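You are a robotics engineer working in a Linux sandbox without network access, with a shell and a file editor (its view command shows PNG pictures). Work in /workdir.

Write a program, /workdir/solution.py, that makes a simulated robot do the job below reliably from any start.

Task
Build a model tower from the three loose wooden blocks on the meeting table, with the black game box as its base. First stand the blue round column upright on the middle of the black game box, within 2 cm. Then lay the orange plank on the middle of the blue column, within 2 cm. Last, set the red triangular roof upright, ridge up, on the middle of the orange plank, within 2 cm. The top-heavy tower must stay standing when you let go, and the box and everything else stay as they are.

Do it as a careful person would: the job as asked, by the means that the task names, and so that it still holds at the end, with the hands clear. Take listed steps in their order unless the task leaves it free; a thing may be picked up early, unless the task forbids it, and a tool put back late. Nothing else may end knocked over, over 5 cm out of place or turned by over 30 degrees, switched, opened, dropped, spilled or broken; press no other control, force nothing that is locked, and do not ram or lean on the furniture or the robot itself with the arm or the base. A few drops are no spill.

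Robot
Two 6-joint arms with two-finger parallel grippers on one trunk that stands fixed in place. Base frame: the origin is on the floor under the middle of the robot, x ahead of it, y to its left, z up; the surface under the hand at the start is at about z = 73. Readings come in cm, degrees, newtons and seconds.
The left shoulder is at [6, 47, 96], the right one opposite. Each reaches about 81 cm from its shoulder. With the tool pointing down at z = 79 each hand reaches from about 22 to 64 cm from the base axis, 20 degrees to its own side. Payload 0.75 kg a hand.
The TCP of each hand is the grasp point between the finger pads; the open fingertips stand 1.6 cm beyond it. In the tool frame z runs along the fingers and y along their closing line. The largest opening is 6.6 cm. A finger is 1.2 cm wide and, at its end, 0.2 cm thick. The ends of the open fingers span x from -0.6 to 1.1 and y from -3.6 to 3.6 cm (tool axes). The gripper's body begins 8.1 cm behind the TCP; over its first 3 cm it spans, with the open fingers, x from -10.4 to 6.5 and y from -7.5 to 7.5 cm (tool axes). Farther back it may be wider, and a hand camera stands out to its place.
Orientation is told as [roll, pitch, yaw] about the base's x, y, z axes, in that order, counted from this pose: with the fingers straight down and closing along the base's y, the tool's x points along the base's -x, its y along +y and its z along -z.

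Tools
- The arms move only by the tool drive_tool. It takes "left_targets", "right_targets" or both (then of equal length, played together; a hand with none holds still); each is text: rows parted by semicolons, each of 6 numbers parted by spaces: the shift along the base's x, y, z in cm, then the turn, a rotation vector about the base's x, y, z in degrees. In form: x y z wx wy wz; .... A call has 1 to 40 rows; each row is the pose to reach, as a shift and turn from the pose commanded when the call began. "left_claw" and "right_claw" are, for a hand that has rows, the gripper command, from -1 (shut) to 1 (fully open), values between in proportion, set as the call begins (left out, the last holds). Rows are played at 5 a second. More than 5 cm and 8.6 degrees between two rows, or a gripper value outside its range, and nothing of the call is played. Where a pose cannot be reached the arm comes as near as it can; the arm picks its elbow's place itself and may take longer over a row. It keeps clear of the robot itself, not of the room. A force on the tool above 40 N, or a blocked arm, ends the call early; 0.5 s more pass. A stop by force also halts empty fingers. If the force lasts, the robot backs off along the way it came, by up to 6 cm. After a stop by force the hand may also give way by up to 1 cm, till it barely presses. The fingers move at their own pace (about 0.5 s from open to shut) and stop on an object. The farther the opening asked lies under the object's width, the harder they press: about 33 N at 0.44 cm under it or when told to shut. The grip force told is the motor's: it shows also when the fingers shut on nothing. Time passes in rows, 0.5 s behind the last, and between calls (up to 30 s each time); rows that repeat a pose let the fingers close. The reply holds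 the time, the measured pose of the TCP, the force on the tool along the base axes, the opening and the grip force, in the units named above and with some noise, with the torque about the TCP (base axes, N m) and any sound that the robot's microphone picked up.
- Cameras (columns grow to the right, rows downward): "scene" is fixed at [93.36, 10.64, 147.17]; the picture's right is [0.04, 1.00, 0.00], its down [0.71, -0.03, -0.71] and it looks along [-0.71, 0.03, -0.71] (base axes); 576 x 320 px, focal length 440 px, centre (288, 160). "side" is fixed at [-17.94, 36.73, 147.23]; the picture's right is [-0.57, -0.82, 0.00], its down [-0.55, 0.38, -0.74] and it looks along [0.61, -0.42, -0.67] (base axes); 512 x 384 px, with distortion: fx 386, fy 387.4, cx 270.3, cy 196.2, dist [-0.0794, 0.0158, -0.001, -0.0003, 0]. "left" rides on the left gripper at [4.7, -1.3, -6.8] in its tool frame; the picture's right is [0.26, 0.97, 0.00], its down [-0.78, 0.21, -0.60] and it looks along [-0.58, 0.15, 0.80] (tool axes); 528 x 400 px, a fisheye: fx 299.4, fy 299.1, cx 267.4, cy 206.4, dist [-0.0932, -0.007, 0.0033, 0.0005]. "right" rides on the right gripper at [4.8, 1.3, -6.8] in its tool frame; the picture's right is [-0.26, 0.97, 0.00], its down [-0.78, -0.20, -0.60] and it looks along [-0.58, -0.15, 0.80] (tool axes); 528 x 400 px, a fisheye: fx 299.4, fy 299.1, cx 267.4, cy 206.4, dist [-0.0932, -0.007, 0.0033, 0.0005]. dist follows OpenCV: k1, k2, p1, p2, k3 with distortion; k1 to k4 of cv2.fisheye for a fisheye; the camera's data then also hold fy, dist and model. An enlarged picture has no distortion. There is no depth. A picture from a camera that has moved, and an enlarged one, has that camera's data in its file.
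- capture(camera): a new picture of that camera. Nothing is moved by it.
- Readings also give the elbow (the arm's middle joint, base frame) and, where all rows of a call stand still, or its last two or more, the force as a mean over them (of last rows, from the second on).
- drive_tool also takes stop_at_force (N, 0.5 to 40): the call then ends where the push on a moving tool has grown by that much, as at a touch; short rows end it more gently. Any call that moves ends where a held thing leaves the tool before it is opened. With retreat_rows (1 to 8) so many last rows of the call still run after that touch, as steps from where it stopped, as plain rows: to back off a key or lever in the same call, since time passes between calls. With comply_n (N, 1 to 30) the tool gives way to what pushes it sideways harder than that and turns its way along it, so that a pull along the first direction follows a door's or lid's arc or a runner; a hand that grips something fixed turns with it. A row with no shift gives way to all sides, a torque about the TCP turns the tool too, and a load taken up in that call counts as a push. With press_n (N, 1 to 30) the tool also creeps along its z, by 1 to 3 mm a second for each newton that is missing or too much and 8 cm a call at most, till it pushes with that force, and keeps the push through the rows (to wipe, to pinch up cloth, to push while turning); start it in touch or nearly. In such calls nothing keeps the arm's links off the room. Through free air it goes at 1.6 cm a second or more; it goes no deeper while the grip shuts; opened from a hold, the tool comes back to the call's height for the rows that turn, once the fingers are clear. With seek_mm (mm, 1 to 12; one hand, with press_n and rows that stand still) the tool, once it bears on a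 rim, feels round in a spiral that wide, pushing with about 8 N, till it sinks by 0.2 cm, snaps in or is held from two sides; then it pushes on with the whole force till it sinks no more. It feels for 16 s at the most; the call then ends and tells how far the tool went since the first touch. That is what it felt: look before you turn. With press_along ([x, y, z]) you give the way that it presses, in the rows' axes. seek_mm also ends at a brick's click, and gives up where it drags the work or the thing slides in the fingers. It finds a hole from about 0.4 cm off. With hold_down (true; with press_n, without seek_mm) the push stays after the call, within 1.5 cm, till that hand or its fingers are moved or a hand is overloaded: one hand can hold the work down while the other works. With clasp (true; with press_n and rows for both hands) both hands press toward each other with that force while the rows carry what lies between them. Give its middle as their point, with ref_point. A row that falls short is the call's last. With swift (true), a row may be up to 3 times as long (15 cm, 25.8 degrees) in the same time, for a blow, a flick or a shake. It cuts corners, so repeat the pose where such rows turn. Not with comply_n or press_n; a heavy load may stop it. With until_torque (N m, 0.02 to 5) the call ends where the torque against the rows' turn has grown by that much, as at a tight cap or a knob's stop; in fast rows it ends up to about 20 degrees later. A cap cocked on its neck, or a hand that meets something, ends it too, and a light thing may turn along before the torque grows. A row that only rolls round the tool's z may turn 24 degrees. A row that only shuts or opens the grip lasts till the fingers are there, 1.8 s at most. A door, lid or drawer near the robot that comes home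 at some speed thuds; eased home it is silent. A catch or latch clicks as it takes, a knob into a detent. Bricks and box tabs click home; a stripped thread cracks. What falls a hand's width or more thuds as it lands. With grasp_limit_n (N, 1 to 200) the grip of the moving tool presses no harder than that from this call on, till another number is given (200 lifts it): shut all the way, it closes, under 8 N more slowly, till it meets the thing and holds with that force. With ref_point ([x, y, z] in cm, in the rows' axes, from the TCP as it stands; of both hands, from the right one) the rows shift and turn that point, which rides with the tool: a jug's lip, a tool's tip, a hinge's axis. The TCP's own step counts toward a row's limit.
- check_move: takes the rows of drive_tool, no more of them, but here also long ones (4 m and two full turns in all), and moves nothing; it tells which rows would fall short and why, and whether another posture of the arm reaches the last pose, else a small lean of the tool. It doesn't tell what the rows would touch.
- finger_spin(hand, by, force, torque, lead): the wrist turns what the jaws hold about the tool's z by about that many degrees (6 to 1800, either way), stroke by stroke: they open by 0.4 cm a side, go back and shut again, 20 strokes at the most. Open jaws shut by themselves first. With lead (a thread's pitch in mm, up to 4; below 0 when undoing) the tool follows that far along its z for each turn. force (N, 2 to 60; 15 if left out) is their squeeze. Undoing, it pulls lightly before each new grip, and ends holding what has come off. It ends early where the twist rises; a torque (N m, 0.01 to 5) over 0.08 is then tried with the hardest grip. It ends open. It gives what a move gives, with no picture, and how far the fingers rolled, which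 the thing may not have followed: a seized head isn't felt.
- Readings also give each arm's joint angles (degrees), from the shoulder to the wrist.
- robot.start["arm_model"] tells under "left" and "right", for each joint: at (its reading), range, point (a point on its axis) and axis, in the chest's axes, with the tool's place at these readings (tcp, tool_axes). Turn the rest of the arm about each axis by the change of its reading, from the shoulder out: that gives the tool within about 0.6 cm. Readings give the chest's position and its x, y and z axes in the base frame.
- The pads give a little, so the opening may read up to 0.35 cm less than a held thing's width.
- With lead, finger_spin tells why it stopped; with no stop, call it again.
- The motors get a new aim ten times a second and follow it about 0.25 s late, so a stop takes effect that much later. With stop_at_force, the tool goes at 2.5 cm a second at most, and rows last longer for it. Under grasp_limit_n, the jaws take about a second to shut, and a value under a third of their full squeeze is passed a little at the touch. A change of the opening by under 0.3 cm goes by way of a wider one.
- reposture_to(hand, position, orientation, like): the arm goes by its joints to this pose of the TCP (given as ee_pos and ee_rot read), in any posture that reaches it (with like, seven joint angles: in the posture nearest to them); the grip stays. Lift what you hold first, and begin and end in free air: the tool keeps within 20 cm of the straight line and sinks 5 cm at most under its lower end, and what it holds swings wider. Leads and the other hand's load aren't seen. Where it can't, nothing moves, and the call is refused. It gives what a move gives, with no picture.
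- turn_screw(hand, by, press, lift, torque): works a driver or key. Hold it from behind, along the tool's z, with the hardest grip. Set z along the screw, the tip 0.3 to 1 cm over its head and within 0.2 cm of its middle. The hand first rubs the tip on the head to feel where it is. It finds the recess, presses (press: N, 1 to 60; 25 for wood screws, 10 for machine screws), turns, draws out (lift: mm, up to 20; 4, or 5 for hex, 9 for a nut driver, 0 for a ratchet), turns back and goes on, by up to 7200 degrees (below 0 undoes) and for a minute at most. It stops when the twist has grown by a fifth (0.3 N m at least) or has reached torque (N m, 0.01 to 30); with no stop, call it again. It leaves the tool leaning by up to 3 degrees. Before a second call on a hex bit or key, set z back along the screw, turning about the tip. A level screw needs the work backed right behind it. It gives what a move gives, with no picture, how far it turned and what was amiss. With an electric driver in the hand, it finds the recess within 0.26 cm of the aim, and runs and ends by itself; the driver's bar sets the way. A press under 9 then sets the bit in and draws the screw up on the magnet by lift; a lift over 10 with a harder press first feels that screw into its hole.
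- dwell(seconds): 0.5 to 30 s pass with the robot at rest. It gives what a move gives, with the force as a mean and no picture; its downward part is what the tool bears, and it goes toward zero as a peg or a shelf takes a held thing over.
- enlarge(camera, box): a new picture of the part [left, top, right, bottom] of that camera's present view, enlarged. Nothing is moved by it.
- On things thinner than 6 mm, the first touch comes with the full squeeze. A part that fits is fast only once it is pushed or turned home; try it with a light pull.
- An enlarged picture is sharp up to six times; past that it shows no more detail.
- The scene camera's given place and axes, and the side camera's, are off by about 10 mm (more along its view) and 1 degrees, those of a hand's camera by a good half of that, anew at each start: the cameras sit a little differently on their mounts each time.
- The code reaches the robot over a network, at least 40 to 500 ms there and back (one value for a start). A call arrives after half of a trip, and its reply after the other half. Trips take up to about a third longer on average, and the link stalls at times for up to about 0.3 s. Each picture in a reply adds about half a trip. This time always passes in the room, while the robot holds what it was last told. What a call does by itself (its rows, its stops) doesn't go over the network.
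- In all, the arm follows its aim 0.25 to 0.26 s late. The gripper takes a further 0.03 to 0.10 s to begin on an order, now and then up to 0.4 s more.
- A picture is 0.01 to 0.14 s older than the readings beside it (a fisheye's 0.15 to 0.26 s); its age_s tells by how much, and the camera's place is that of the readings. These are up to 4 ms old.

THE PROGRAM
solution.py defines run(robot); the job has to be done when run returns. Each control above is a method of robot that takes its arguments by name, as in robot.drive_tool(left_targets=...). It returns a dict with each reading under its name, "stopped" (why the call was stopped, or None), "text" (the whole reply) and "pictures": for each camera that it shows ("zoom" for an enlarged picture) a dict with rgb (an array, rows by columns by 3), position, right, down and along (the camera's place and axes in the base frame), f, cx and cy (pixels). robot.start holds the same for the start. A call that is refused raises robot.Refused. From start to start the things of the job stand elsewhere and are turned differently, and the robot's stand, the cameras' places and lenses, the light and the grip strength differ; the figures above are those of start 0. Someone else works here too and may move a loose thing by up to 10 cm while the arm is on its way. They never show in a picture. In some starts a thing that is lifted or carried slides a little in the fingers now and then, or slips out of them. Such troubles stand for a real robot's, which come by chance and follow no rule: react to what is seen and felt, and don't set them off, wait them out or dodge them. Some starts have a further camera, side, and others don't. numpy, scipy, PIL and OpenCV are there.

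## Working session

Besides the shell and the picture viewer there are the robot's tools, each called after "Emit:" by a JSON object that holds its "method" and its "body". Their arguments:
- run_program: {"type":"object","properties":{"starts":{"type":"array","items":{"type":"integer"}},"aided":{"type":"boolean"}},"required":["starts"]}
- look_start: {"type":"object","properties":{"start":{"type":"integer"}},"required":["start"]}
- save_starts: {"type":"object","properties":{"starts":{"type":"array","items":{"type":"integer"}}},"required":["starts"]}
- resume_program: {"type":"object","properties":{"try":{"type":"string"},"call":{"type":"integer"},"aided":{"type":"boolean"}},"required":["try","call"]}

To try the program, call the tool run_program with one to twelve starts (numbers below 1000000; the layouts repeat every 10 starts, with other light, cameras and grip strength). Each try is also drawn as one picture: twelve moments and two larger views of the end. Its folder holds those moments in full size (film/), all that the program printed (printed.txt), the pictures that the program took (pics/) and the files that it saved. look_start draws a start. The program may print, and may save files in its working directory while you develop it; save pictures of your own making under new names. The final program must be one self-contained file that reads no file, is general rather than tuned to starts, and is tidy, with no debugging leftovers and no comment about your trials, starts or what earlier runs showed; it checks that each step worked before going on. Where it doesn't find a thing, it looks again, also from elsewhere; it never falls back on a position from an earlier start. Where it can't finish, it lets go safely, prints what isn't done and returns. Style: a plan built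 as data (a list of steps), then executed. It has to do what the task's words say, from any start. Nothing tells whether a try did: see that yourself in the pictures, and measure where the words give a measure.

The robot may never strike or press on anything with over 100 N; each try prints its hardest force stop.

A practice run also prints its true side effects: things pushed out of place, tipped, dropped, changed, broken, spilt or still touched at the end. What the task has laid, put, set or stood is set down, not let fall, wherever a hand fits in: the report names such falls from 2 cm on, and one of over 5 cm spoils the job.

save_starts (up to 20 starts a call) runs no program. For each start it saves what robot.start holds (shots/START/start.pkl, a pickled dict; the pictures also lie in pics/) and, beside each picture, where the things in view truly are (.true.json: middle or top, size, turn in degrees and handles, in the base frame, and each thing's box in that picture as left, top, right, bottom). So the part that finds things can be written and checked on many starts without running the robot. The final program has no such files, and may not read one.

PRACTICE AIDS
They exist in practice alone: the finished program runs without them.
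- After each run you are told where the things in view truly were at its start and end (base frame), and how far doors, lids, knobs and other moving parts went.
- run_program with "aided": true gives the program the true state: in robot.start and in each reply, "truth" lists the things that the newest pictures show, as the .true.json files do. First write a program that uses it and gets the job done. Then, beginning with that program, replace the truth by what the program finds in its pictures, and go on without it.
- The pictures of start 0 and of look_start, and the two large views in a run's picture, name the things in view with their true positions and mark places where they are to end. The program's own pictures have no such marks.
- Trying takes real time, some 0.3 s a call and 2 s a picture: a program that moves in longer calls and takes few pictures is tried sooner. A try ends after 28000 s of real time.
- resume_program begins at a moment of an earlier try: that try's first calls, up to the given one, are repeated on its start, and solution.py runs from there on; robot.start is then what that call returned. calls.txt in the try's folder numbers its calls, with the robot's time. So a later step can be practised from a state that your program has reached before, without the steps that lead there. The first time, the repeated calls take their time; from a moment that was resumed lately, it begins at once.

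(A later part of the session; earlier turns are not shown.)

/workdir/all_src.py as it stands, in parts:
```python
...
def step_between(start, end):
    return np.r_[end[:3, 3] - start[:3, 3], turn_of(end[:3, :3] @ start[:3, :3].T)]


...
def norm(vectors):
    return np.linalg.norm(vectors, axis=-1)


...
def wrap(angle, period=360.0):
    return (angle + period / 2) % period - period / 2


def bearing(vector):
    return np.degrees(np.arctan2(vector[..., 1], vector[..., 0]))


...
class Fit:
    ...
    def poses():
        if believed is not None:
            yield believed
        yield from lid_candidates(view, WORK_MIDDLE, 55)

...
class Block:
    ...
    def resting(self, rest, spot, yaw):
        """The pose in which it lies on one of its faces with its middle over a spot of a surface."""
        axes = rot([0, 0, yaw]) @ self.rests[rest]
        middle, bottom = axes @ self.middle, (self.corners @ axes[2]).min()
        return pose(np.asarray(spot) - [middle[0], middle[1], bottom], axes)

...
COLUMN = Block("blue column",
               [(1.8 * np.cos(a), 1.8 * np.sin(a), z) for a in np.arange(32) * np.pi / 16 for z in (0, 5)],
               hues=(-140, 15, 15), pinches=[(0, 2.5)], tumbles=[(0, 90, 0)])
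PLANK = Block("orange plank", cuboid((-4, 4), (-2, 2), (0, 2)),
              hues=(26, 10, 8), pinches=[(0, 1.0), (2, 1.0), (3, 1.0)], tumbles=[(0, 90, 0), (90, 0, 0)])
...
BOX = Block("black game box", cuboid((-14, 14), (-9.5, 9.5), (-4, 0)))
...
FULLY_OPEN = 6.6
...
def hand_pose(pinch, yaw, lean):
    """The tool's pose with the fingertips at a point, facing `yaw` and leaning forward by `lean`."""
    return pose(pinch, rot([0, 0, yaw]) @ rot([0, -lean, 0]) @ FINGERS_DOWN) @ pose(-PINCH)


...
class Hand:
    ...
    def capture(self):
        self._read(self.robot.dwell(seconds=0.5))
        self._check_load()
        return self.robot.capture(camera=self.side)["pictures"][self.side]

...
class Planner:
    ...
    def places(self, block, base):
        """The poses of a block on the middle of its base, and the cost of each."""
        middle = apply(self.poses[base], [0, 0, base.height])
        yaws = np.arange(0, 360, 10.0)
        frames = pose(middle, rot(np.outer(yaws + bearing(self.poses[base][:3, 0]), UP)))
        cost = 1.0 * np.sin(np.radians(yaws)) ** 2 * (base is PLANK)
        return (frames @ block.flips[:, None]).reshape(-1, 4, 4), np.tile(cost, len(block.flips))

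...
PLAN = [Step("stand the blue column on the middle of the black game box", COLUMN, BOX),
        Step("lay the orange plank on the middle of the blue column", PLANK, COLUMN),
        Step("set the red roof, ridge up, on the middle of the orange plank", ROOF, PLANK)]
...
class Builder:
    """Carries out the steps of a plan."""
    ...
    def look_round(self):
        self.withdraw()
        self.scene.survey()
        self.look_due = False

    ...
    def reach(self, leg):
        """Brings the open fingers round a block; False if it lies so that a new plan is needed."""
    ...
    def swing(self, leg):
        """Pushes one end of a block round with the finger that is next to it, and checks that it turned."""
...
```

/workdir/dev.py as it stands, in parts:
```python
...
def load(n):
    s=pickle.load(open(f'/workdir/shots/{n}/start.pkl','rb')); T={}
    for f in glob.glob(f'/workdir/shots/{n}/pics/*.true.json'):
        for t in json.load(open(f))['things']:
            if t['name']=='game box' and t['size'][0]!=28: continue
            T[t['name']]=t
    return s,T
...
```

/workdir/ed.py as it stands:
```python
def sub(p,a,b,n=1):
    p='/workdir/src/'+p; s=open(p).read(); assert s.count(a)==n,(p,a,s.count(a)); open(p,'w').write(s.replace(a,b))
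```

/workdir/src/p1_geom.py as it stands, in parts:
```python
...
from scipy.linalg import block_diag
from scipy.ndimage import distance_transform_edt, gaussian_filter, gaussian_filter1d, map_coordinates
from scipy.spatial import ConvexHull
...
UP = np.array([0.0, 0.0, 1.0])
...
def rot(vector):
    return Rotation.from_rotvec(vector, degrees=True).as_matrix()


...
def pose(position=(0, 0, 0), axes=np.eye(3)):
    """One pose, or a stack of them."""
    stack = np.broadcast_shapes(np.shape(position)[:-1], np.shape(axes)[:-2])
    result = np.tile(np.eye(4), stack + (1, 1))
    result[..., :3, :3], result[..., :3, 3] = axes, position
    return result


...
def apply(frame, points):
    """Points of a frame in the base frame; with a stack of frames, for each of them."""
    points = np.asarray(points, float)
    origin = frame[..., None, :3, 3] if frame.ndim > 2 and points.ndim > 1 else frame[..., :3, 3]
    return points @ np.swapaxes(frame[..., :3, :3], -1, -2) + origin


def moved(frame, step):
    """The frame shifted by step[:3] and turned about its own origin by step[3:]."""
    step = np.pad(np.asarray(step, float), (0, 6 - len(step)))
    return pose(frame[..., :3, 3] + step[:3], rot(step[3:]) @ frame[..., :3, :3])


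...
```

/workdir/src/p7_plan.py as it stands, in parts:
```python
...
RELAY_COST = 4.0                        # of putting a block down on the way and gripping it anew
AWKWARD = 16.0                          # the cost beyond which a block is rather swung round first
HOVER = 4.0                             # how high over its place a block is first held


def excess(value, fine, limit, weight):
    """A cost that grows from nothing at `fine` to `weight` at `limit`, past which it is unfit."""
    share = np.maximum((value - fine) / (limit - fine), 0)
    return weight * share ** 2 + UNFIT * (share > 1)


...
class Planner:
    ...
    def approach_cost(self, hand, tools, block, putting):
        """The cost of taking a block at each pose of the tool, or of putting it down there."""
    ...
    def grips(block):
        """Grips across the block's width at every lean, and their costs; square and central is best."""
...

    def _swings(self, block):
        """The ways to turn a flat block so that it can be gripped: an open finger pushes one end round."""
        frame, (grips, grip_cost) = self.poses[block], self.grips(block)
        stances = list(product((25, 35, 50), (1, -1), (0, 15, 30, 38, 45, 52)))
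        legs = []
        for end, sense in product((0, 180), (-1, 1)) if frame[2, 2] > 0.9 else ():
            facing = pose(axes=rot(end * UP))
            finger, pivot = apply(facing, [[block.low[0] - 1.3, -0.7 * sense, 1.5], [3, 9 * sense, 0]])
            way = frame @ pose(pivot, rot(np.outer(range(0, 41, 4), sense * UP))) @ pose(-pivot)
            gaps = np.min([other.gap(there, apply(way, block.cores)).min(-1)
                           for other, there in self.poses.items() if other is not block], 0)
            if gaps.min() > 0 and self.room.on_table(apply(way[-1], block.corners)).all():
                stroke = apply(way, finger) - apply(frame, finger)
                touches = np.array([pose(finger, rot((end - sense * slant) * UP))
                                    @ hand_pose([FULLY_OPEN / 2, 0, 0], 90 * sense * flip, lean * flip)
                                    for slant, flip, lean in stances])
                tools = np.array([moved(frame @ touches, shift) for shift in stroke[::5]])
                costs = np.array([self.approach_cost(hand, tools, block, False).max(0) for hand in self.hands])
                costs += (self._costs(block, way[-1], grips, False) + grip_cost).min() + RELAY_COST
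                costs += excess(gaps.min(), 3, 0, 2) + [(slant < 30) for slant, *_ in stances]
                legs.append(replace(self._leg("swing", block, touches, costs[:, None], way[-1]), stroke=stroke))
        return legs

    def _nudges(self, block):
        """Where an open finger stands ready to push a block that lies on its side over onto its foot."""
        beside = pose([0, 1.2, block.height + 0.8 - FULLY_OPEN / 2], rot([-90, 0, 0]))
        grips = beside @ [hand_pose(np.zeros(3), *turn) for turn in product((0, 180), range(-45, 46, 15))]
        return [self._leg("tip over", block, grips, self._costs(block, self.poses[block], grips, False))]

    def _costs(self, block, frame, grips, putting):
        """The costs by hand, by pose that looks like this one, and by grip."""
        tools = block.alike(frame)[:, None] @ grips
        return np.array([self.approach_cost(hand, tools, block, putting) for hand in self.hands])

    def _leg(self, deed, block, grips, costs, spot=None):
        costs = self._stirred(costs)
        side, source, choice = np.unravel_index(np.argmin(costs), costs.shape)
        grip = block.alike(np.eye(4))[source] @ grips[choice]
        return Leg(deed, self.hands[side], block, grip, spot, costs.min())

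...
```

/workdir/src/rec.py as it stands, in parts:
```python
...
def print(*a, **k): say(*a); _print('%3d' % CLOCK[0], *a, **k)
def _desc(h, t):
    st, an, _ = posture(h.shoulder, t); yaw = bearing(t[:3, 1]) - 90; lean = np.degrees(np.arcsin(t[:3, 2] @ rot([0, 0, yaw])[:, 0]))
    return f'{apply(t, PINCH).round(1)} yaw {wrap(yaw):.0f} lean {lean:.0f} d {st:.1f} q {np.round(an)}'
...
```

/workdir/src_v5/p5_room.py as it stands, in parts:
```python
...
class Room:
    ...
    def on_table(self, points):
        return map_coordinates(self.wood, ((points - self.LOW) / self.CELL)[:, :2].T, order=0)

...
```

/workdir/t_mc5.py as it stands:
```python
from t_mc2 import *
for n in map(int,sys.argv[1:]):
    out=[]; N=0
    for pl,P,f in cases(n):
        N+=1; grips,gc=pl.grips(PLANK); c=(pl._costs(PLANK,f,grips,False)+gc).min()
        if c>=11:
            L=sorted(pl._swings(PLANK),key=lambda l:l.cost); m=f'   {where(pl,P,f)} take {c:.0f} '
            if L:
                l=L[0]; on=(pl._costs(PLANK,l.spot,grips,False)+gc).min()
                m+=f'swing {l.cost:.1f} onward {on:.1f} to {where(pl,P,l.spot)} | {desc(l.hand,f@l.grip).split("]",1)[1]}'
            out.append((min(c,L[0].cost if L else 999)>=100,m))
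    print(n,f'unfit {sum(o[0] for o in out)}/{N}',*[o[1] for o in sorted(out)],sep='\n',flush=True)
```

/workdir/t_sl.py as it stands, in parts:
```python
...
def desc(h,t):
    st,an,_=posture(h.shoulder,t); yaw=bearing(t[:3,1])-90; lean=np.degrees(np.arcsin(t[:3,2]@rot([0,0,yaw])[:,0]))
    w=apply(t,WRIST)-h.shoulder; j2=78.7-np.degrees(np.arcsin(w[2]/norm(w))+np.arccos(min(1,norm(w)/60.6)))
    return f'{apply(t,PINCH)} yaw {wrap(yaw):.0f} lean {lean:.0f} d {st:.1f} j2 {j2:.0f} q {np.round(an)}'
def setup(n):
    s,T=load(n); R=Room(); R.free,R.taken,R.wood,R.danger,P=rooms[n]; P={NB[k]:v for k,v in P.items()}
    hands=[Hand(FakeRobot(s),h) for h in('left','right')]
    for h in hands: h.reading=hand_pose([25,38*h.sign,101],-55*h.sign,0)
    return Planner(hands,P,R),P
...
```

```bash
cd /workdir; cat > /tmp/e.py <<'EOF'
from ed import sub
s=open('/workdir/src/p7_plan.py').read()
a=s.index('    def _swings(self, block):'); b=s.index('    def _nudges(self, block):')
new='''    def _swings(self, block):
        """The ways to turn a flat block so that it can be gripped: an open finger pushes one end round."""
        frame, (grips, grip_cost) = self.poses[block], self.grips(block)
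        stances = list(product((25, 35, 50), (1, -1), (0, 15, 30, 38, 45, 52)))
        legs = []
        for end, sense, angle in product((0, 180), (-1, 1), (24, 32, 40)) if frame[2, 2] > 0.9 else ():
            finger, pivot = SWING * [1, sense, 1] @ rot(end * UP).T
            turns = pose(pivot, rot(np.outer(range(-4, angle + 1, 4), sense * UP))) @ pose(-pivot)
            way, points = frame @ turns[1:], apply(turns, finger)
            gap = min(other.gap(there, apply(way, block.cores)).min()
                      for other, there in self.poses.items() if other is not block)
            if gap > 0 and self.room.on_table(apply(way[-1], block.corners)).all():
                stroke = (points - points[0]) @ frame[:3, :3].T
                touches = np.array([pose(points[0], rot((end - sense * slant) * UP))
                                    @ hand_pose([FULLY_OPEN / 2, 0, 0], 90 * sense * flip, lean * flip)
                                    for slant, flip, lean in stances])
                tools = np.array([moved(frame @ touches, shift) for shift in stroke[::2]])
                costs = np.array([self.approach_cost(hand, tools, block, False) for hand in self.hands])
                costs = costs.max(1) + [slant < 30 for slant, *_ in stances] + excess(gap, 3, 0, 2)
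                costs += (self._costs(block, way[-1], grips, False) + grip_cost).min() + RELAY_COST
                leg = self._leg("swing", block, touches, costs[:, None], way[-1])
                legs.append(replace(leg, stroke=stroke))
        return legs

'''
open('/workdir/src/p7_plan.py','w').write(s[:a]+new+s[b:])
sub('p7_plan.py','''HOVER = 4.0                             # how high over its place a block is first held
''','''HOVER = 4.0                             # how high over its place a block is first held
# in the plank's frame: where a finger pushes on its end, and the point about which it then turns
SWING = np.array([[-4.6, -0.8, 1.35], [3.1, 10.2, 0.0]])
''')
sub('p5_room.py','''        return map_coordinates(self.wood, ((points - self.LOW) / self.CELL)[:, :2].T, order=0)''',
'''        index = ((points - self.LOW) / self.CELL)[:, :2].T
        return map_coordinates(binary_fill_holes(self.wood), index, order=0)''')
sub('p1_geom.py','''from scipy.ndimage import distance_transform_edt, gaussian_filter, gaussian_filter1d, map_coordinates''',
'''from scipy.ndimage import (binary_fill_holes, distance_transform_edt, gaussian_filter, gaussian_filter1d,
                           map_coordinates)''')
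EOF
PYTHONPATH=. python /tmp/e.py; ./mk.sh; cat dev.py | head -30; export OMP_NUM_THREADS=1; (python t_mc5.py 2 3 > a.txt 2>&1 &  python t_mc5.py 6 8 > b.txt 2>&1; wait); cat a.txt b.txt
```

```text
1859 solution.py
import glob, pickle, json, sys, time
src=''.join(open(f).read() for f in sorted(glob.glob('/workdir/src/p[0-9]*.py')))
exec(compile(src,'/workdir/all_src.py','exec')); open('/workdir/all_src.py','w').write(src)
np.set_printoptions(precision=2,suppress=True,linewidth=200)
def load(n):
    s=pickle.load(open(f'/workdir/shots/{n}/start.pkl','rb')); T={}
    for f in glob.glob(f'/workdir/shots/{n}/pics/*.true.json'):
        for t in json.load(open(f))['things']:
            if t['name']=='game box' and t['size'][0]!=28: continue
            T[t['name']]=t
    return s,T
def true_lid(T):
    t=T['game box']; return pose([*t['centre'][:2],77],rot([0,0,t['yaw']]))
def grid(ims,nc,w,path='/workdir/view/a.png'):
    ims=[cv2.resize(np.clip(a,0,255).astype(np.uint8),(w,int(a.shape[0]*w/a.shape[1])),interpolation=cv2.INTER_AREA) for a in ims]
    h=max(a.shape[0] for a in ims)
    ims=[np.pad(a,((0,h-a.shape[0]),(0,0),(0,0))) for a in ims]
    while len(ims)%nc: ims.append(ims[0]*0)
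    cv2.imwrite(path,np.vstack([np.hstack(ims[i:i+nc]) for i in range(0,len(ims),nc)])[...,::-1])
BL={'toy column':COLUMN,'toy plank':PLANK,'toy roof':ROOF}
def true_block(t): return pose([*t['centre'][:2],t['foot_top_z'][0]],rot([0,0,t['yaw']]))
class FakeRobot:
    def __init__(s,st): s.start=st
NB={b.name:b for b in (*LOOSE,BOX,PLATE)}
def log_of(run): return pickle.load(open(glob.glob(f'/workdir/runs/{run}*/log.pkl')[0],'rb'))
def looks_of(run):
    """dict(call, picture, state, truth, inspect) for each look of a run"""
    out=[]; n=0; pics={}; tr=None
    for e in log_of(run):
        if e[0]=='call':
2
unfit 0/56
   (59,10) d65.0 a87 g7.9 take 14 swing 7.0 onward 2.1 to (64,15) d66.3 a40 g15.0 |  yaw 176 lean -30 d 54.3 j2 56 q [ 30.  40. 120.  23.]
   (60,9) d66.2 a85 g8.4 take 120 swing 8.8 onward 3.3 to (65,14) d67.7 a39 g15.5 |  yaw 175 lean -38 d 53.4 j2 56 q [ 45.  34. 107.  23.]
   (61,11) d65.5 a88 g9.6 take 119 swing 7.9 onward 2.7 to (65,16) d66.6 a41 g16.7 |  yaw -1 lean 30 d 55.3 j2 58 q [ 29.  43. -59.  21.]
   (61,7) d68.4 a-89 g7.2 take 116 swing 12.2 onward 6.3 to (58,3) d68.2 a-62 g2.7 |  yaw -71 lean 38 d 56.8 j2 63 q [-39.  43.  69.  16.]
   (61,8) d67.5 a76 g8.7 take 113 swing 9.4 onward 4.4 to (67,13) d70.0 a30 g15.8 |  yaw -14 lean 30 d 55.6 j2 59 q [ 22.  38. -41.  20.]
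   (61,9) d66.4 a90 g8.6 take 138 swing 9.2 onward 3.5 to (57,3) d67.1 a-44 g1.9 |  yaw -70 lean 30 d 56.6 j2 61 q [-28.  47.  60.  18.]
   (61,9) d66.6 a89 g8.4 take 129 swing 9.8 onward 3.6 to (65,14) d67.6 a43 g15.4 |  yaw -11 lean 38 d 54.0 j2 57 q [ 40.  30. -62.  22.]
   (63,12) d66.7 a83 g12.1 take 121 swing 8.3 onward 3.5 to (68,17) d68.3 a37 g19.2 |  yaw -3 lean 38 d 53.9 j2 57 q [ 43.  33. -68.  22.]
   (64,16) d65.8 a84 g16.0 take 115 swing 7.8 onward 2.8 to (69,22) d67.3 a38 g23.1 |  yaw 16 lean 38 d 55.1 j2 59 q [ 45.  47. -84.  20.]
3
unfit 3/49
   (60,13) d64.0 a88 g2.2 take 14 swing 110.6 onward 2.0 to (65,19) d65.0 a42 g9.3 |  yaw -179 lean -15 d 57.2 j2 61 q [ 11.  58. 136.  18.]
   (63,14) d65.7 a80 g3.6 take 13 swing 9.0 onward 2.3 to (68,19) d67.6 a34 g10.9 |  yaw -5 lean 30 d 54.4 j2 56 q [ 26.  37. -50.  23.]
   (66,13) d69.0 a66 g4.6 take 116 swing 11.6 onward 6.0 to (72,17) d72.6 a21 g12.0 |  yaw -19 lean 38 d 53.9 j2 57 q [ 25.  23. -36.  22.]
   (68,21) d67.7 a74 g12.6 take 12 swing 11.2 onward 6.4 to (71,24) d68.7 a46 g16.9 |  yaw 11 lean 38 d 54.6 j2 58 q [ 43.  38. -74.  21.]
   (63,11) d67.4 a76 g1.9 take 113 swing 113.6 onward 4.3 to (69,16) d69.9 a30 g9.3 |  yaw -11 lean 30 d 55.5 j2 58 q [ 22.  38. -41.  20.]
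   (63,11) d67.9 a72 g1.5 take 115 swing 115.8 onward 5.8 to (69,15) d70.9 a27 g8.9 |  yaw -15 lean 30 d 55.6 j2 59 q [ 19.  37. -35.  20.]
   (65,11) d69.2 a83 g2.5 take 300 swing 118.2 onward 6.8 to (70,16) d70.7 a38 g9.7 |  yaw -13 lean 30 d 57.9 j2 65 q [ 17.  43. -34.  14.]
6
unfit 9/56
   (63,13) d66.8 a82 g5.0 take 119 swing 10.6 onward 3.6 to (68,18) d68.6 a36 g12.1 |  yaw 166 lean -30 d 54.8 j2 57 q [ 19.  34. 144.  22.]
   (65,10) d69.1 a69 g5.1 take 113 swing 13.3 onward 6.7 to (71,14) d72.5 a23 g12.1 |  yaw 162 lean -30 d 55.9 j2 60 q [ 15.  36. 152.  19.]
   (65,12) d69.0 a82 g6.0 take 300 swing 14.6 onward 6.5 to (68,15) d69.4 a54 g10.3 |  yaw -4 lean 30 d 57.9 j2 65 q [ 23.  46. -46.  14.]
   (65,9) d70.4 a77 g4.2 take 300 swing 22.2 onward 10.3 to (70,13) d72.7 a32 g11.3 |  yaw -11 lean 30 d 58.6 j2 67 q [ 19.  47. -38.  12.]
   (66,12) d69.0 a83 g6.7 take 300 swing 15.1 onward 6.5 to (69,17) d69.9 a46 g12.3 |  yaw -2 lean 30 d 58.0 j2 65 q [ 23.  47. -47.  14.]
   (67,14) d69.6 a82 g8.6 take 300 swing 15.1 onward 7.8 to (71,18) d70.6 a45 g14.2 |  yaw -12 lean 38 d 55.9 j2 61 q [ 28.  30. -43.  18.]
   (67,14) d69.7 a79 g9.3 take 300 swing 14.6 onward 8.0 to (70,18) d70.3 a52 g13.6 |  yaw -14 lean 38 d 55.8 j2 61 q [ 26.  28. -39.  18.]
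   (68,14) d70.6 a64 g9.9 take 115 swing 15.8 onward 10.2 to (72,16) d72.3 a36 g13.9 |  yaw -20 lean 38 d 55.2 j2 59 q [ 18.  24. -26.  19.]
   (69,17) d69.5 a76 g12.3 take 300 swing 15.6 onward 9.4 to (71,21) d70.4 a49 g16.6 |  yaw 11 lean 38 d 56.9 j2 63 q [ 40.  44. -70.  15.]
   (69,17) d70.4 a81 g12.2 take 300 swing 17.3 onward 11.0 to (72,20) d70.9 a53 g16.6 |  yaw -0 lean 45 d 55.7 j2 62 q [ 51.  31. -73.  17.]
   (70,16) d70.7 a66 g12.5 take 117 swing 17.3 onward 11.0 to (73,20) d72.2 a39 g16.7 |  yaw 1 lean 45 d 54.7 j2 60 q [ 55.  30. -77.  19.]
   (70,16) d70.9 a62 g13.0 take 115 swing 20.2 onward 12.0 to (73,19) d72.8 a35 g17.0 |  yaw -4 lean 45 d 54.2 j2 59 q [ 54.  25. -73.  20.]
   (71,18) d71.2 a71 g14.0 take 300 swing 21.0 onward 14.5 to (74,21) d72.4 a43 g18.2 |  yaw 6 lean 45 d 56.1 j2 63 q [ 52.  36. -77.  16.]
   (71,22) d69.5 a67 g16.4 take 14 swing 441.9 onward 55.1 to (66,16) d67.3 a-68 g9.6 |  yaw 110 lean -52 d 60.4 j2 83 q [-53.  61. -96.  -4.]
   (67,10) d70.9 a86 g6.1 take 300 swing 122.7 onward 10.4 to (70,15) d71.5 a49 g11.7 |  yaw -10 lean 38 d 57.9 j2 66 q [ 29.  37. -46.  13.]
   (67,10) d71.3 a83 g6.5 take 300 swing 124.6 onward 12.2 to (71,15) d72.2 a47 g12.2 |  yaw -13 lean 38 d 57.9 j2 66 q [ 26.  35. -41.  12.]
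   (69,20) d68.8 a75 g14.0 take 121 swing 130.2 onward 7.0 to (65,14) d67.7 a-59 g7.7 |  yaw 117 lean -38 d 59.1 j2 71 q [ -37.   52. -111.    8.]
   (69,9) d73.3 a63 g8.2 take 300 swing 123.3 onward 114.6 to (73,12) d75.1 a36 g12.3 |  yaw -22 lean 38 d 57.9 j2 66 q [ 14.  32. -21.  12.]
   (71,12) d73.8 a78 g10.9 take 300 swing 166.9 onward 119.2 to (73,16) d74.5 a51 g15.2 |  yaw -15 lean 45 d 58.1 j2 69 q [ 30.  27. -41.  10.]
   (72,21) d71.4 a58 g17.4 take 114 swing 714.7 onward 120.3 to (67,16) d68.2 a-77 g9.9 |  yaw -79 lean 52 d 65.2 j2 86 q [-52.  71.  85.  -7.]
   (73,20) d71.8 a58 g17.4 take 116 swing 726.6 onward 123.5 to (67,16) d68.5 a-76 g9.9 |  yaw 101 lean -52 d 65.3 j2 87 q [-52.  71. -95.  -8.]
   (73,22) d71.4 a58 g18.1 take 113 swing 711.9 onward 119.9 to (67,17) d68.2 a-77 g10.7 |  yaw -78 lean 52 d 65.1 j2 86 q [-52.  71.  85.  -7.]
   (73,22) d71.5 a65 g18.1 take 120 swing 605.3 onward 115.7 to (68,16) d69.1 a-70 g11.2 |  yaw 109 lean -52 d 63.0 j2 87 q [-52.  65. -99.  -8.]
8
unfit 29/54
   (62,-10) d67.3 a-43 g0.7 take 13 swing 114.7 onward 8.4 to (66,-11) d70.3 a-16 g5.0 |  yaw -149 lean -30 d 52.3 j2 52 q [  -4.   26. -173.   26.]
   (64,-10) d68.7 a-40 g2.5 take 14 swing 115.2 onward 9.4 to (68,-11) d71.9 a-14 g6.8 |  yaw -148 lean -30 d 53.7 j2 55 q [  -1.   29. -179.   24.]
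   (74,-16) d74.8 a-18 g14.2 take 50 swing 723.3 onward 300.0 to (79,-16) d78.9 a7 g18.7 |  yaw -134 lean -52 d 56.5 j2 67 q [65. 26. 98. 12.]
   (75,-18) d74.6 a-17 g15.5 take 50 swing 1795.2 onward 6.3 to (69,-19) d69.0 a-50 g10.3 |  yaw -59 lean 0 d 76.5 j2 79 q [-0. 90. 80. -0.]
   (63,-7) d69.9 a-40 g1.2 take 110 swing 214.9 onward 107.5 to (68,-8) d73.1 a-13 g5.5 |  yaw -145 lean -30 d 54.9 j2 57 q [  0.  31. 180.  21.]
   (64,-5) d71.0 a-40 g1.0 take 110 swing 219.9 onward 109.8 to (68,-6) d74.2 a-13 g5.2 |  yaw -144 lean -30 d 56.0 j2 60 q [  0.  34. 179.  19.]
   (65,-9) d70.1 a-26 g2.8 take 106 swing 126.1 onward 13.1 to (69,-9) d73.9 a-0 g7.3 |  yaw -118 lean -52 d 53.5 j2 60 q [77. 30. 79. 18.]
   (66,-5) d73.0 a-30 g3.0 take 110 swing 231.3 onward 119.3 to (70,-5) d76.7 a-4 g7.5 |  yaw 45 lean 52 d 53.4 j2 60 q [ 82.  11. -90.  19.]
   (66,-8) d71.6 a-34 g3.6 take 109 swing 216.5 onward 108.4 to (70,-8) d75.0 a-8 g8.1 |  yaw 39 lean 45 d 53.2 j2 57 q [ 30.  11. -35.  22.]
   (67,-7) d73.0 a-38 g5.1 take 111 swing 221.5 onward 113.4 to (72,-8) d76.3 a-12 g9.5 |  yaw 34 lean 45 d 54.5 j2 60 q [ 7. 12. -8. 19.]
   (67,-8) d72.3 a-31 g4.5 take 109 swing 221.6 onward 111.2 to (71,-8) d76.0 a-5 g9.0 |  yaw 42 lean 52 d 52.7 j2 58 q [ 90.  10. -98.  20.]
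   (68,-7) d74.1 a-41 g5.9 take 112 swing 236.2 onward 122.0 to (73,-8) d77.2 a-15 g10.2 |  yaw 31 lean 45 d 55.6 j2 62 q [-5. 15.  6. 17.]
   (69,-10) d73.0 a-33 g7.6 take 109 swing 167.8 onward 119.3 to (74,-11) d76.6 a-7 g12.0 |  yaw 38 lean 45 d 54.7 j2 60 q [ 28.  15. -35.  19.]
   (69,-7) d74.1 a-41 g6.3 take 112 swing 235.5 onward 122.3 to (73,-8) d77.3 a-14 g10.6 |  yaw 32 lean 45 d 55.6 j2 62 q [-2. 15.  2. 17.]
   (69,-9) d73.5 a-23 g7.1 take 108 swing 241.5 onward 122.0 to (73,-9) d77.4 a2 g11.6 |  yaw -132 lean -52 d 54.4 j2 62 q [76. 19. 90. 17.]
   (70,-6) d75.9 a-34 g6.8 take 118 swing 424.2 onward 300.0 to (74,-6) d79.4 a-8 g11.3 |  yaw -141 lean -52 d 55.7 j2 65 q [ 48.   9. 127.  14.]
   (70,-8) d74.5 a-23 g7.6 take 110 swing 280.1 onward 141.8 to (74,-8) d78.4 a2 g12.1 |  yaw -132 lean -52 d 55.4 j2 64 q [69. 19. 97. 15.]
   (71,-6) d76.6 a-44 g7.9 take 133 swing 458.7 onward 300.0 to (75,-7) d79.6 a-18 g12.1 |  yaw 28 lean 52 d 56.6 j2 66 q [-26.  10.  29.  12.]
   (71,-9) d75.4 a-32 g8.9 take 117 swing 421.8 onward 300.0 to (75,-9) d79.0 a-6 g13.3 |  yaw -141 lean -52 d 55.3 j2 64 q [ 60.  10. 113.  15.]
   (71,-9) d75.4 a-36 g9.2 take 116 swing 427.9 onward 300.0 to (75,-10) d78.8 a-10 g13.5 |  yaw -146 lean -45 d 56.5 j2 65 q [ 13.  17. 164.  14.]
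   (72,-11) d75.6 a-31 g11.0 take 118 swing 425.4 onward 300.0 to (77,-12) d79.2 a-6 g15.4 |  yaw -143 lean -52 d 55.5 j2 64 q [ 59.  11. 114.  14.]
   (72,-14) d74.0 a-34 g11.8 take 111 swing 235.1 onward 121.4 to (77,-15) d77.5 a-8 g16.1 |  yaw -147 lean -45 d 55.2 j2 62 q [ 24.  15. 151.  17.]
   (73,-10) d76.3 a-37 g10.9 take 121 swing 423.4 onward 300.0 to (77,-11) d79.6 a-11 g15.2 |  yaw -148 lean -52 d 56.0 j2 65 q [ 24.   7. 154.  13.]
   (73,-12) d75.2 a-30 g11.7 take 113 swing 423.3 onward 300.0 to (77,-13) d78.9 a-4 g16.1 |  yaw -143 lean -52 d 55.3 j2 64 q [ 64.  12. 108.  15.]
   (73,-14) d74.5 a-36 g12.4 take 113 swing 243.0 onward 128.8 to (77,-15) d77.9 a-10 g16.6 |  yaw -150 lean -45 d 55.5 j2 62 q [ 14.  15. 162.  16.]
   (73,-8) d77.3 a-37 g10.6 take 133 swing 644.5 onward 300.0 to (77,-9) d80.6 a-11 g14.9 |  yaw -147 lean -52 d 56.9 j2 68 q [ 18.   9. 160.  11.]
   (74,-10) d77.1 a-27 g12.1 take 123 swing 730.6 onward 300.0 to (78,-11) d80.9 a-1 g16.5 |  yaw -138 lean -52 d 57.5 j2 69 q [ 50.  19. 120.  10.]
   (74,-10) d77.4 a-38 g12.3 take 137 swing 642.8 onward 300.0 to (78,-11) d80.7 a-12 g16.6 |  yaw -150 lean -52 d 57.0 j2 68 q [ 10.   9. 168.  11.]
   (74,-14) d75.7 a-21 g13.4 take 115 swing 726.1 onward 300.0 to (79,-14) d79.7 a4 g17.9 |  yaw -136 lean -52 d 56.8 j2 67 q [ 61.  23. 105.  11.]
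   (74,-15) d74.6 a-29 g13.4 take 111 swing 251.1 onward 132.3 to (78,-16) d78.3 a-3 g17.8 |  yaw -144 lean -52 d 54.8 j2 63 q [ 70.  12. 101.  16.]
   (74,-8) d78.6 a-33 g11.9 take 300 swing 741.3 onward 300.0 to (79,-9) d82.2 a-7 g16.3 |  yaw -143 lean -52 d 58.4 j2 72 q [ 30.  16. 145.   7.]
   (75,-17) d74.8 a-20 g15.1 take 110 swing 1801.3 onward 7.0 to (69,-18) d69.3 a-54 g9.7 |  yaw -62 lean 0 d 76.5 j2 79 q [-0. 90. 83. -0.]
   (76,-16) d76.6 a-28 g15.9 take 124 swing 2146.4 onward 114.9 to (72,-16) d72.5 a-53 g11.7 |  yaw 111 lean -0 d 77.9 j2 79 q [ -0.  90. -89.  -0.]
```

```bash
cd /workdir; cat > t_tmp.py <<'EOF'
from t_sl import *
s,T=load(106)
for j in s['arm_model']['left']['joints'] if isinstance(s['arm_model']['left'],dict) and 'joints' in s['arm_model']['left'] else [s['arm_model']['left']]: print(j)
pl,P=setup(106); P[COLUMN]=pl.places(COLUMN,BOX)[0][0]; P[PLANK]=PLANK.resting(0,[67.9,9.4,73],55)
print(P[BOX][:3,3], bearing(P[BOX][:3,0]))
for l in sorted(pl._swings(PLANK),key=lambda l:l.cost)[:8]: print('swing %.1f'%l.cost,(l.spot-P[PLANK])[:2,3],desc(l.hand,P[PLANK]@l.grip))
EOF
OMP_NUM_THREADS=1 python t_tmp.py; grep -n "LEG\|survey\|Trouble" runs/015_start106/dbg.txt | head -30
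```

```text
{'at': [30.42, 13.3, 0.0, 84.05, 0.03, 83.28, 30.34], 'range': [[-175.0, 175.0], [-104.0, 70.0], [0.0, 0.0], [2.0, 178.0], [-175.0, 175.0], [-105.0, 126.0], [-175.0, 175.0]], 'point': [[6.0, 47.0, -4.81], [6.0, 47.0, 0.0], [6.0, 47.0, 0.0], [16.95, 40.57, 27.83], [34.05, 30.53, 25.27], [42.61, 25.51, 23.99], [42.5, 25.56, 13.51]], 'axis': [[0.0, 0.0, -1.0], [0.5063, 0.8624, 0.0], [0.0, 0.0, 0.0], [0.5063, 0.8624, 0.0], [-0.8553, 0.5021, 0.128], [0.5062, 0.8624, -0.0005], [0.0098, -0.0052, 0.9999]], 'slides': [False, False, False, False, False, False, False], 'tcp': [42.42, 25.61, 4.01], 'tool_axes': [[-1.0, 0.0005, 0.009], [0.0006, 1.0, 0.0052], [-0.009, 0.0052, -0.9999]]}
[52.15 -4.05 77.  ] -55.850930655526845
swing 226.9 [4.5  5.74] [65.21  8.4  74.35] yaw 170 lean -52 d 56.3 j2 66 q [66. 26. 97. 13.]
swing 230.1 [3.29 4.87] [65.21  8.4  74.35] yaw 170 lean -52 d 56.3 j2 66 q [66. 26. 97. 13.]
swing 231.7 [-3.45 -4.76] [67.92 12.27 74.35] yaw 120 lean -52 d 57.9 j2 70 q [-60.  35. -98.   8.]
swing 231.8 [2.22 3.84] [65.21  8.4  74.35] yaw 170 lean -52 d 56.3 j2 66 q [66. 26. 97. 13.]
swing 239.3 [-3.85 -6.19] [67.92 12.27 74.35] yaw -60 lean 45 d 59.2 j2 73 q [-41.  41.  63.   6.]
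swing 247.1 [-2.84 -3.4 ] [67.92 12.27 74.35] yaw 120 lean -52 d 57.9 j2 70 q [-60.  35. -98.   8.]
swing 1998.2 [-3.29 -4.87] [70.59 10.4  74.35] yaw -10 lean 0 d 74.6 j2 79 q [ -0.  90. -19.  -0.]
swing 2129.3 [-2.22 -3.84] [70.59 10.4  74.35] yaw -10 lean 0 d 74.6 j2 79 q [ -0.  90. -19.  -0.]grep: runs/015_start106/dbg.txt: No such file or directory
```

```bash
cd /workdir; cat > src/exp_swing2.py <<'EOF'

# ================================================================ practice: the program's own swings, forced
def truth(robot):
    t = [t for t in robot.capture(camera='scene')['truth'] if t['name'] == 'toy plank'][0]
    return pose([*t['centre'][:2], t['centre'][2] - 1], rot([0, 0, t['yaw']]))
def force(robot):
    b = Builder(robot, PLAN)
    for k in range(COUNT):
        try:
            if b.look_due: b.look_round()
            f = b.poses[PLANK]; legs = b.planner._swings(PLANK)
            for l in legs: l.cost += .3 * norm(l.spot[:2, 3] - HOME) - .1 * len(l.stroke)
            leg = min(legs, key=lambda l: l.cost); h = leg.hand
            print('TRIAL', h.side, 'cost', round(leg.cost, 1), 'planned', step_between(f, leg.spot), _desc(h, f @ leg.grip))
            if leg.cost > 100: break
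            if not b.reach(leg): print('no reach'); continue
            t0 = truth(robot); b.swing(leg); t = truth(robot); s = step_between(t0, t)
            print('   went', s[:3], round(wrap(s[5], 180)))
        except Trouble as t: print('trouble', t); b.look_due = True
_run = force
EOF
cat > t_tmp.py <<'EOF'
from t_sl import *
for n in range(10):
    pl,P=setup(n); L=sorted(pl._swings(PLANK),key=lambda l:l.cost)
    print(n,P[PLANK][:2,3],[ (l.hand.side,round(l.cost,1),len(l.stroke)) for l in L[:4]])
EOF
OMP_NUM_THREADS=1 python t_tmp.py
```

```text
0 [50.18 17.73] [('left', np.float64(5.3), 12), ('left', np.float64(5.3), 8), ('left', np.float64(5.3), 10), ('left', np.float64(7.5), 8)]
1 [52.72 17.21] [('left', np.float64(4.4), 12), ('left', np.float64(4.4), 10), ('left', np.float64(4.5), 8), ('left', np.float64(4.5), 8)]
2 [54.7  13.56] [('left', np.float64(4.7), 12), ('left', np.float64(4.8), 10), ('left', np.float64(5.0), 8), ('left', np.float64(7.0), 8)]
3 [59.6  18.95] [('left', np.float64(4.8), 10), ('left', np.float64(4.9), 8), ('left', np.float64(6.2), 12), ('left', np.float64(9.9), 10)]
4 [ 66.34 -22.04] [('right', np.float64(7.2), 8), ('right', np.float64(9.1), 10), ('right', np.float64(14.9), 12), ('right', np.float64(554.8), 8)]
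5 [54.56 17.75] [('left', np.float64(5.2), 10), ('left', np.float64(5.3), 8), ('left', np.float64(5.3), 8), ('left', np.float64(7.6), 10)]
6 [63.92 18.06] [('left', np.float64(9.3), 8), ('left', np.float64(14.4), 10), ('left', np.float64(112.7), 12), ('left', np.float64(126.0), 12)]
7 [42.39 33.92] [('left', np.float64(7.1), 10), ('left', np.float64(7.1), 8), ('left', np.float64(7.1), 12), ('left', np.float64(7.5), 8)]
8 [ 67.   -14.86] [('right', np.float64(12.4), 8), ('right', np.float64(18.9), 10), ('right', np.float64(219.6), 12), ('left', np.float64(960.6), 8)]
9 [47.54 14.52] [('left', np.float64(4.9), 8), ('left', np.float64(5.2), 10), ('left', np.float64(6.9), 8), ('left', np.float64(6.9), 12)]
```

```bash
cd /workdir; cat src/p[0-9]*.py src/rec.py src/exp_swing2.py > solution.py; echo "COUNT=4; HOME=np.array([57.,22.])" >> solution.py; python -c "import solution"
```

```text
(no output)
```

Emit:
{"method": "run_program", "body": {"starts": [82,83,86], "aided": true}}

```text
start 82: the program ran to its end; ended at 121 s after 94 calls; force stops 1, the hardest at 40 N; side effects: none; picture: runs/021_start82/film.png
truly, at the start (base frame, cm): toy column middle [52.5, 4.0, 75.5], turned -135.0 degrees; game box middle [49.5, -12.0, 75.0], turned 132.0 degrees; toy plank middle [55.2, 13.2, 74.0], turned -135.0 degrees; toy roof middle [28.8, -15.8, 74.7], turned -135.0 degrees; game box middle [78.9, -43.8, 80.7], turned -36.0 degrees; game box middle [76.8, -42.4, 75.6], turned -32.0 degrees
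truly, at the end (base frame, cm): toy column middle [52.5, 4.0, 75.5], turned -135.0 degrees; game box middle [49.5, -12.0, 75.0], turned 132.0 degrees; toy plank middle [63.9, 17.5, 74.0], turned -175.0 degrees; toy roof middle [28.8, -15.8, 74.7], turned -135.0 degrees; torn carton front flap middle [51.2, 58.0, 96.6], turned to 100.0 degrees (shut 0.0, open 130.0)
truly, parts that move: torn carton front flap turns from 0 (shut) to 130 (open) degrees: 100 at the start, 100 to 100 on the way, 100 at the end
  0 TRIAL left cost 5.0 planned [  5.34   4.97  -0.     0.    -0.   -40.  ] [50.3 12.4 74.3] yaw 6 lean 15 d 52.7 q [ 15.  50. -56.  28.]
 46    went [5.9 4.1 0. ] -36
 46 TRIAL left cost 9.5 planned [  4.35   0.84   0.     0.    -0.   -24.  ] [57.  19.6 74.3] yaw -49 lean 15 d 53.2 q [-8. 46. 27. 27.]
 87 trouble the left arm was stopped: stopped in row 1 (left hand): the force on the tool passed its limit at 40 N (the readings are from after the stop); the commanded pose is now the measured one
 94 TRIAL left cost 127.1 planned [  4.32  -1.     0.     0.    -0.   -24.  ] [62.  22.2 74.3] yaw -58 lean 38 d 51.4 q [-50.  33.  80.  27.]

start 83: the program ran to its end; ended at 106 s after 80 calls; force stops 0; side effects: none; picture: runs/021_start83/film.png
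truly, at the start (base frame, cm): toy column middle [43.9, 34.0, 75.5], turned 121.0 degrees; game box middle [51.3, 0.1, 75.0], turned -31.0 degrees; toy plank middle [59.9, 18.7, 74.0], turned -135.0 degrees; toy roof middle [25.0, -10.3, 74.7], turned -135.0 degrees; torn carton front flap middle [54.8, 61.5, 96.6], turned to 100.0 degrees (shut 0.0, open 130.0)
truly, at the end (base frame, cm): toy column middle [43.9, 34.0, 75.5], turned 121.0 degrees; game box middle [51.3, 0.1, 75.0], turned -31.0 degrees; toy plank middle [67.1, 23.1, 74.0], turned -167.0 degrees; toy roof middle [25.0, -10.3, 74.7], turned -135.0 degrees; torn carton front flap middle [54.8, 61.6, 96.6], turned to 100.0 degrees (shut 0.0, open 130.0)
truly, parts that move: torn carton front flap turns from 0 (shut) to 130 (open) degrees: 100 at the start, 100 to 100 on the way, 100 at the end
  0 TRIAL left cost 5.8 planned [  2.72   3.5   -0.    -0.    -0.   -24.  ] [56.3 17.9 74.3] yaw -8 lean 15 d 53.4 q [  8.  47. -29.  27.]
 41    went [3.2 2.8 0. ] -20
 41 TRIAL left cost 13.0 planned [  3.91   2.09  -0.    -0.    -0.   -24.  ] [58.3 23.1 74.3] yaw -17 lean 15 d 52.4 q [  3.  44. -10.  29.]
 80    went [4.  1.6 0. ] -12
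 80 TRIAL left cost 128.9 planned [  4.42   0.32  -0.    -0.    -0.   -24.  ] [63.1 26.8 74.3] yaw -41 lean 38 d 49.2 q [-51.  21.  70.  30.]

start 86: the program ran to its end; ended at 105 s after 47 calls; force stops 0; side effects: none; picture: runs/021_start86/film.png
truly, at the start (base frame, cm): toy column middle [50.3, 21.8, 75.5], turned 86.0 degrees; game box middle [51.8, -3.8, 75.0], turned -56.0 degrees; toy plank middle [63.6, 18.2, 74.0], turned -135.0 degrees; toy roof middle [29.0, -17.8, 74.7], turned -135.0 degrees; torn carton front flap middle [61.8, 54.5, 96.6], turned to 100.0 degrees (shut 0.0, open 130.0)
truly, at the end (base frame, cm): toy column middle [50.3, 21.8, 75.5], turned 86.0 degrees; game box middle [51.8, -3.8, 75.0], turned -56.0 degrees; toy plank middle [66.0, 20.4, 74.0], turned -155.0 degrees; toy roof middle [29.0, -17.8, 74.7], turned -135.0 degrees; torn carton front flap middle [61.8, 54.5, 96.6], turned to 100.0 degrees (shut 0.0, open 130.0)
truly, parts that move: torn carton front flap turns from 0 (shut) to 130 (open) degrees: 100 at the start, 100 to 100 on the way, 100 at the end
  0 TRIAL left cost 11.0 planned [  3.24   4.91  -0.    -0.    -0.   -32.  ] [59.3 17.3 74.4] yaw -164 lean -15 d 57.1 q [ 13.  60. 125.  18.]
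 47    went [2.4 2.2 0. ] -20
 47 TRIAL left cost 116.3 planned [  3.88   2.15   0.     0.     0.   -24.  ] [61.6 21.6 74.3] yaw 164 lean -15 d 55.4 q [  3.  50. 169.  22.]
```

```bash
cd /workdir; cat runs/021_start82/dbg.txt | cut -c1-220 | sed -n 1,90p
```

```text
  0 survey {'me box': ([49.3, -12.8, 77.0], 133, 0), 'd roof': ([28.4, -16.8, 73.0], 46, 0), ' plank': ([54.5, 12.8, 73.0], 46, 0), 'column': ([52.2, 3.2, 73.0], 0, 0)} cpu 30
  0 TRIAL left cost 5.0 planned [  5.34   4.97  -0.     0.    -0.   -40.  ] [50.3 12.4 74.3] yaw 6 lean 15 d 52.7 q [ 15.  50. -56.  28.]
  0   route r worst 0.0 top 101
  1   route l worst 0.0 top 99
  4    look l lid 41/44 41/44 41/45. roll -0.1 off [-0.7 -0.9  0.1] [-2.4  1.3 -0.6] sd 0.46 
  4      inspect orange plank True credit 0.97 shown 1.00 pinch [-7.18  5.57 11.06] err [-0.02  0.11 -0.  ] tilt 0.0/0
 13      eased, miss [-0.05 -0.05 -0.03 -0.04 -0.01 -0.09]
 15    look l lid  roll -0.3 off [-0.7 -0.7  0.1] [-2.5  0.9 -0.6] sd 0.58 
 15      inspect orange plank True credit 0.99 shown 1.00 pinch [-2.96  2.96  4.29] err [-0.   -0.04 -0.  ] tilt 0.0/0
 18      eased, miss [ 0.05 -0.07  0.13 -0.16  0.01  0.25]
 20    look l lid  roll -0.6 off [-0.8 -0.6  0. ] [-3.2  0.8 -0.8] sd 0.57 
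 20      inspect orange plank True credit 0.99 shown 1.00 pinch [-3.22  2.85  1.18] err [ 0.01 -0.03  0.  ] tilt 0.0/0
 22      eased, miss [-0.09  0.42  0.17  0.36  0.13  0.06]
 24      eased, miss [ 0.33  0.17  0.53 -0.42 -0.28  0.27]
 26      eased, miss [ 0.03 -0.31  0.52 -0.25 -0.61 -0.26]
 27      eased, miss [-0.02 -0.43  0.48 -0.29 -0.35 -0.28]
 28      eased, miss [ 0.01 -0.01  0.04  0.04  0.16  0.19]
 29      eased, miss [-0.19 -0.06  0.07  0.02  0.22  0.08]
 30      eased, miss [ 0.02  0.2   0.   -0.19  0.13 -0.07]
 32      eased, miss [ 0.11  0.04  0.02  0.1  -0.17 -0.07]
 34      eased, miss [ 0.16 -0.08 -0.05 -0.11 -0.22 -0.02]
 36      eased, miss [-0.21  0.1  -0.45  0.35  0.79 -0.13]
 37      eased, miss [-0.25  0.14 -0.77  0.8   0.91 -0.  ]
 38   route l worst 0.0 top 101
 45 survey {'me box': ([49.3, -12.8, 77.0], 133, 0), 'd roof': ([28.4, -16.8, 73.0], 46, 0), ' plank': ([59.9, 17.7, 73.0], 6, 0), 'column': ([52.2, 3.2, 73.0], 0, 0)} cpu 35
 46    went [5.9 4.1 0. ] -36
 46 TRIAL left cost 9.5 planned [  4.35   0.84   0.     0.    -0.   -24.  ] [57.  19.6 74.3] yaw -49 lean 15 d 53.2 q [-8. 46. 27. 27.]
 46   route l worst 1.2 top 104
 49    look l lid  roll 1.4 off [-0.6 -0.8  0.2] [-4.2  0.4 -0.8] sd 0.74 
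 49      inspect orange plank True credit 0.86 shown 1.00 pinch [-4.93  6.83 10.84] err [-0.09 -0.71 -0.  ] tilt 0.0/0
 61      eased, miss [-0.05  0.01  0.17  0.11 -0.25 -0.09]
 63    look l lid  roll 1.2 off [-0.6 -0.7  0.4] [-4.3  0.2 -0.8] sd 0.74 
 63      inspect orange plank True credit 0.91 shown 1.00 pinch [-2.57  2.    4.15] err [-0.11 -0.63 -0.  ] tilt 0.0/0
 69      eased, miss [ 0.16  0.04  0.37 -0.4  -0.53  0.01]
 71    look l lid  roll 1.2 off [-0.6 -0.7  0.3] [-4.7 -0.1 -0.8] sd 0.64 
 71      inspect orange plank True credit 0.84 shown 1.00 pinch [-2.81  2.03  0.92] err [ 0.06 -0.7  -0.  ] tilt 0.0/0
 72      eased, miss [ 0.1   0.17  0.39 -0.01 -0.33  0.35]
 74    look l lid  roll 1.2 off [-0.4 -0.9  0.2] [-5.  -0.1 -0.8] sd 0.57 
 74      inspect orange plank True credit 0.86 shown 1.00 pinch [-2.72  2.    0.91] err [ 0.03 -0.69  0.  ] tilt 0.0/0
 75      eased, miss [ 0.03  0.07  0.45  0.05 -0.34  0.38]
 78      eased, miss [ 0.15 -0.12  0.17 -0.07 -0.38 -0.02]
 80      eased, miss [-0.18  0.08 -0.58  0.24  0.17  0.11]
 82      eased, miss [ 0.01  0.15  0.1  -0.09 -0.36 -0.02]
 84      eased, miss [ 0.07  0.08  0.09  0.01 -0.43  0.13]
 86      eased, miss [ 0.41  0.86  0.12  0.46 -0.49  0.31]
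 87 trouble the left arm was stopped: stopped in row 1 (left hand): the force on the tool passed its limit at 40 N (the readings are from after the stop); the commanded pose is now the measured one
 87   route l worst 0.8 top 101
 94 survey {'me box': ([49.3, -12.8, 77.0], 133, 0), 'd roof': ([28.4, -16.8, 73.0], 46, 0), ' plank': ([64.2, 18.6, 73.0], -18, 0), 'column': ([52.2, 3.2, 73.0], 0, 0)} cpu 39
 94 TRIAL left cost 127.1 planned [  4.32  -1.     0.     0.    -0.   -24.  ] [62.  22.2 74.3] yaw -58 lean 38 d 51.4 q [-50.  33.  80.  27.]
 94 cpu 39 extra pics None
```

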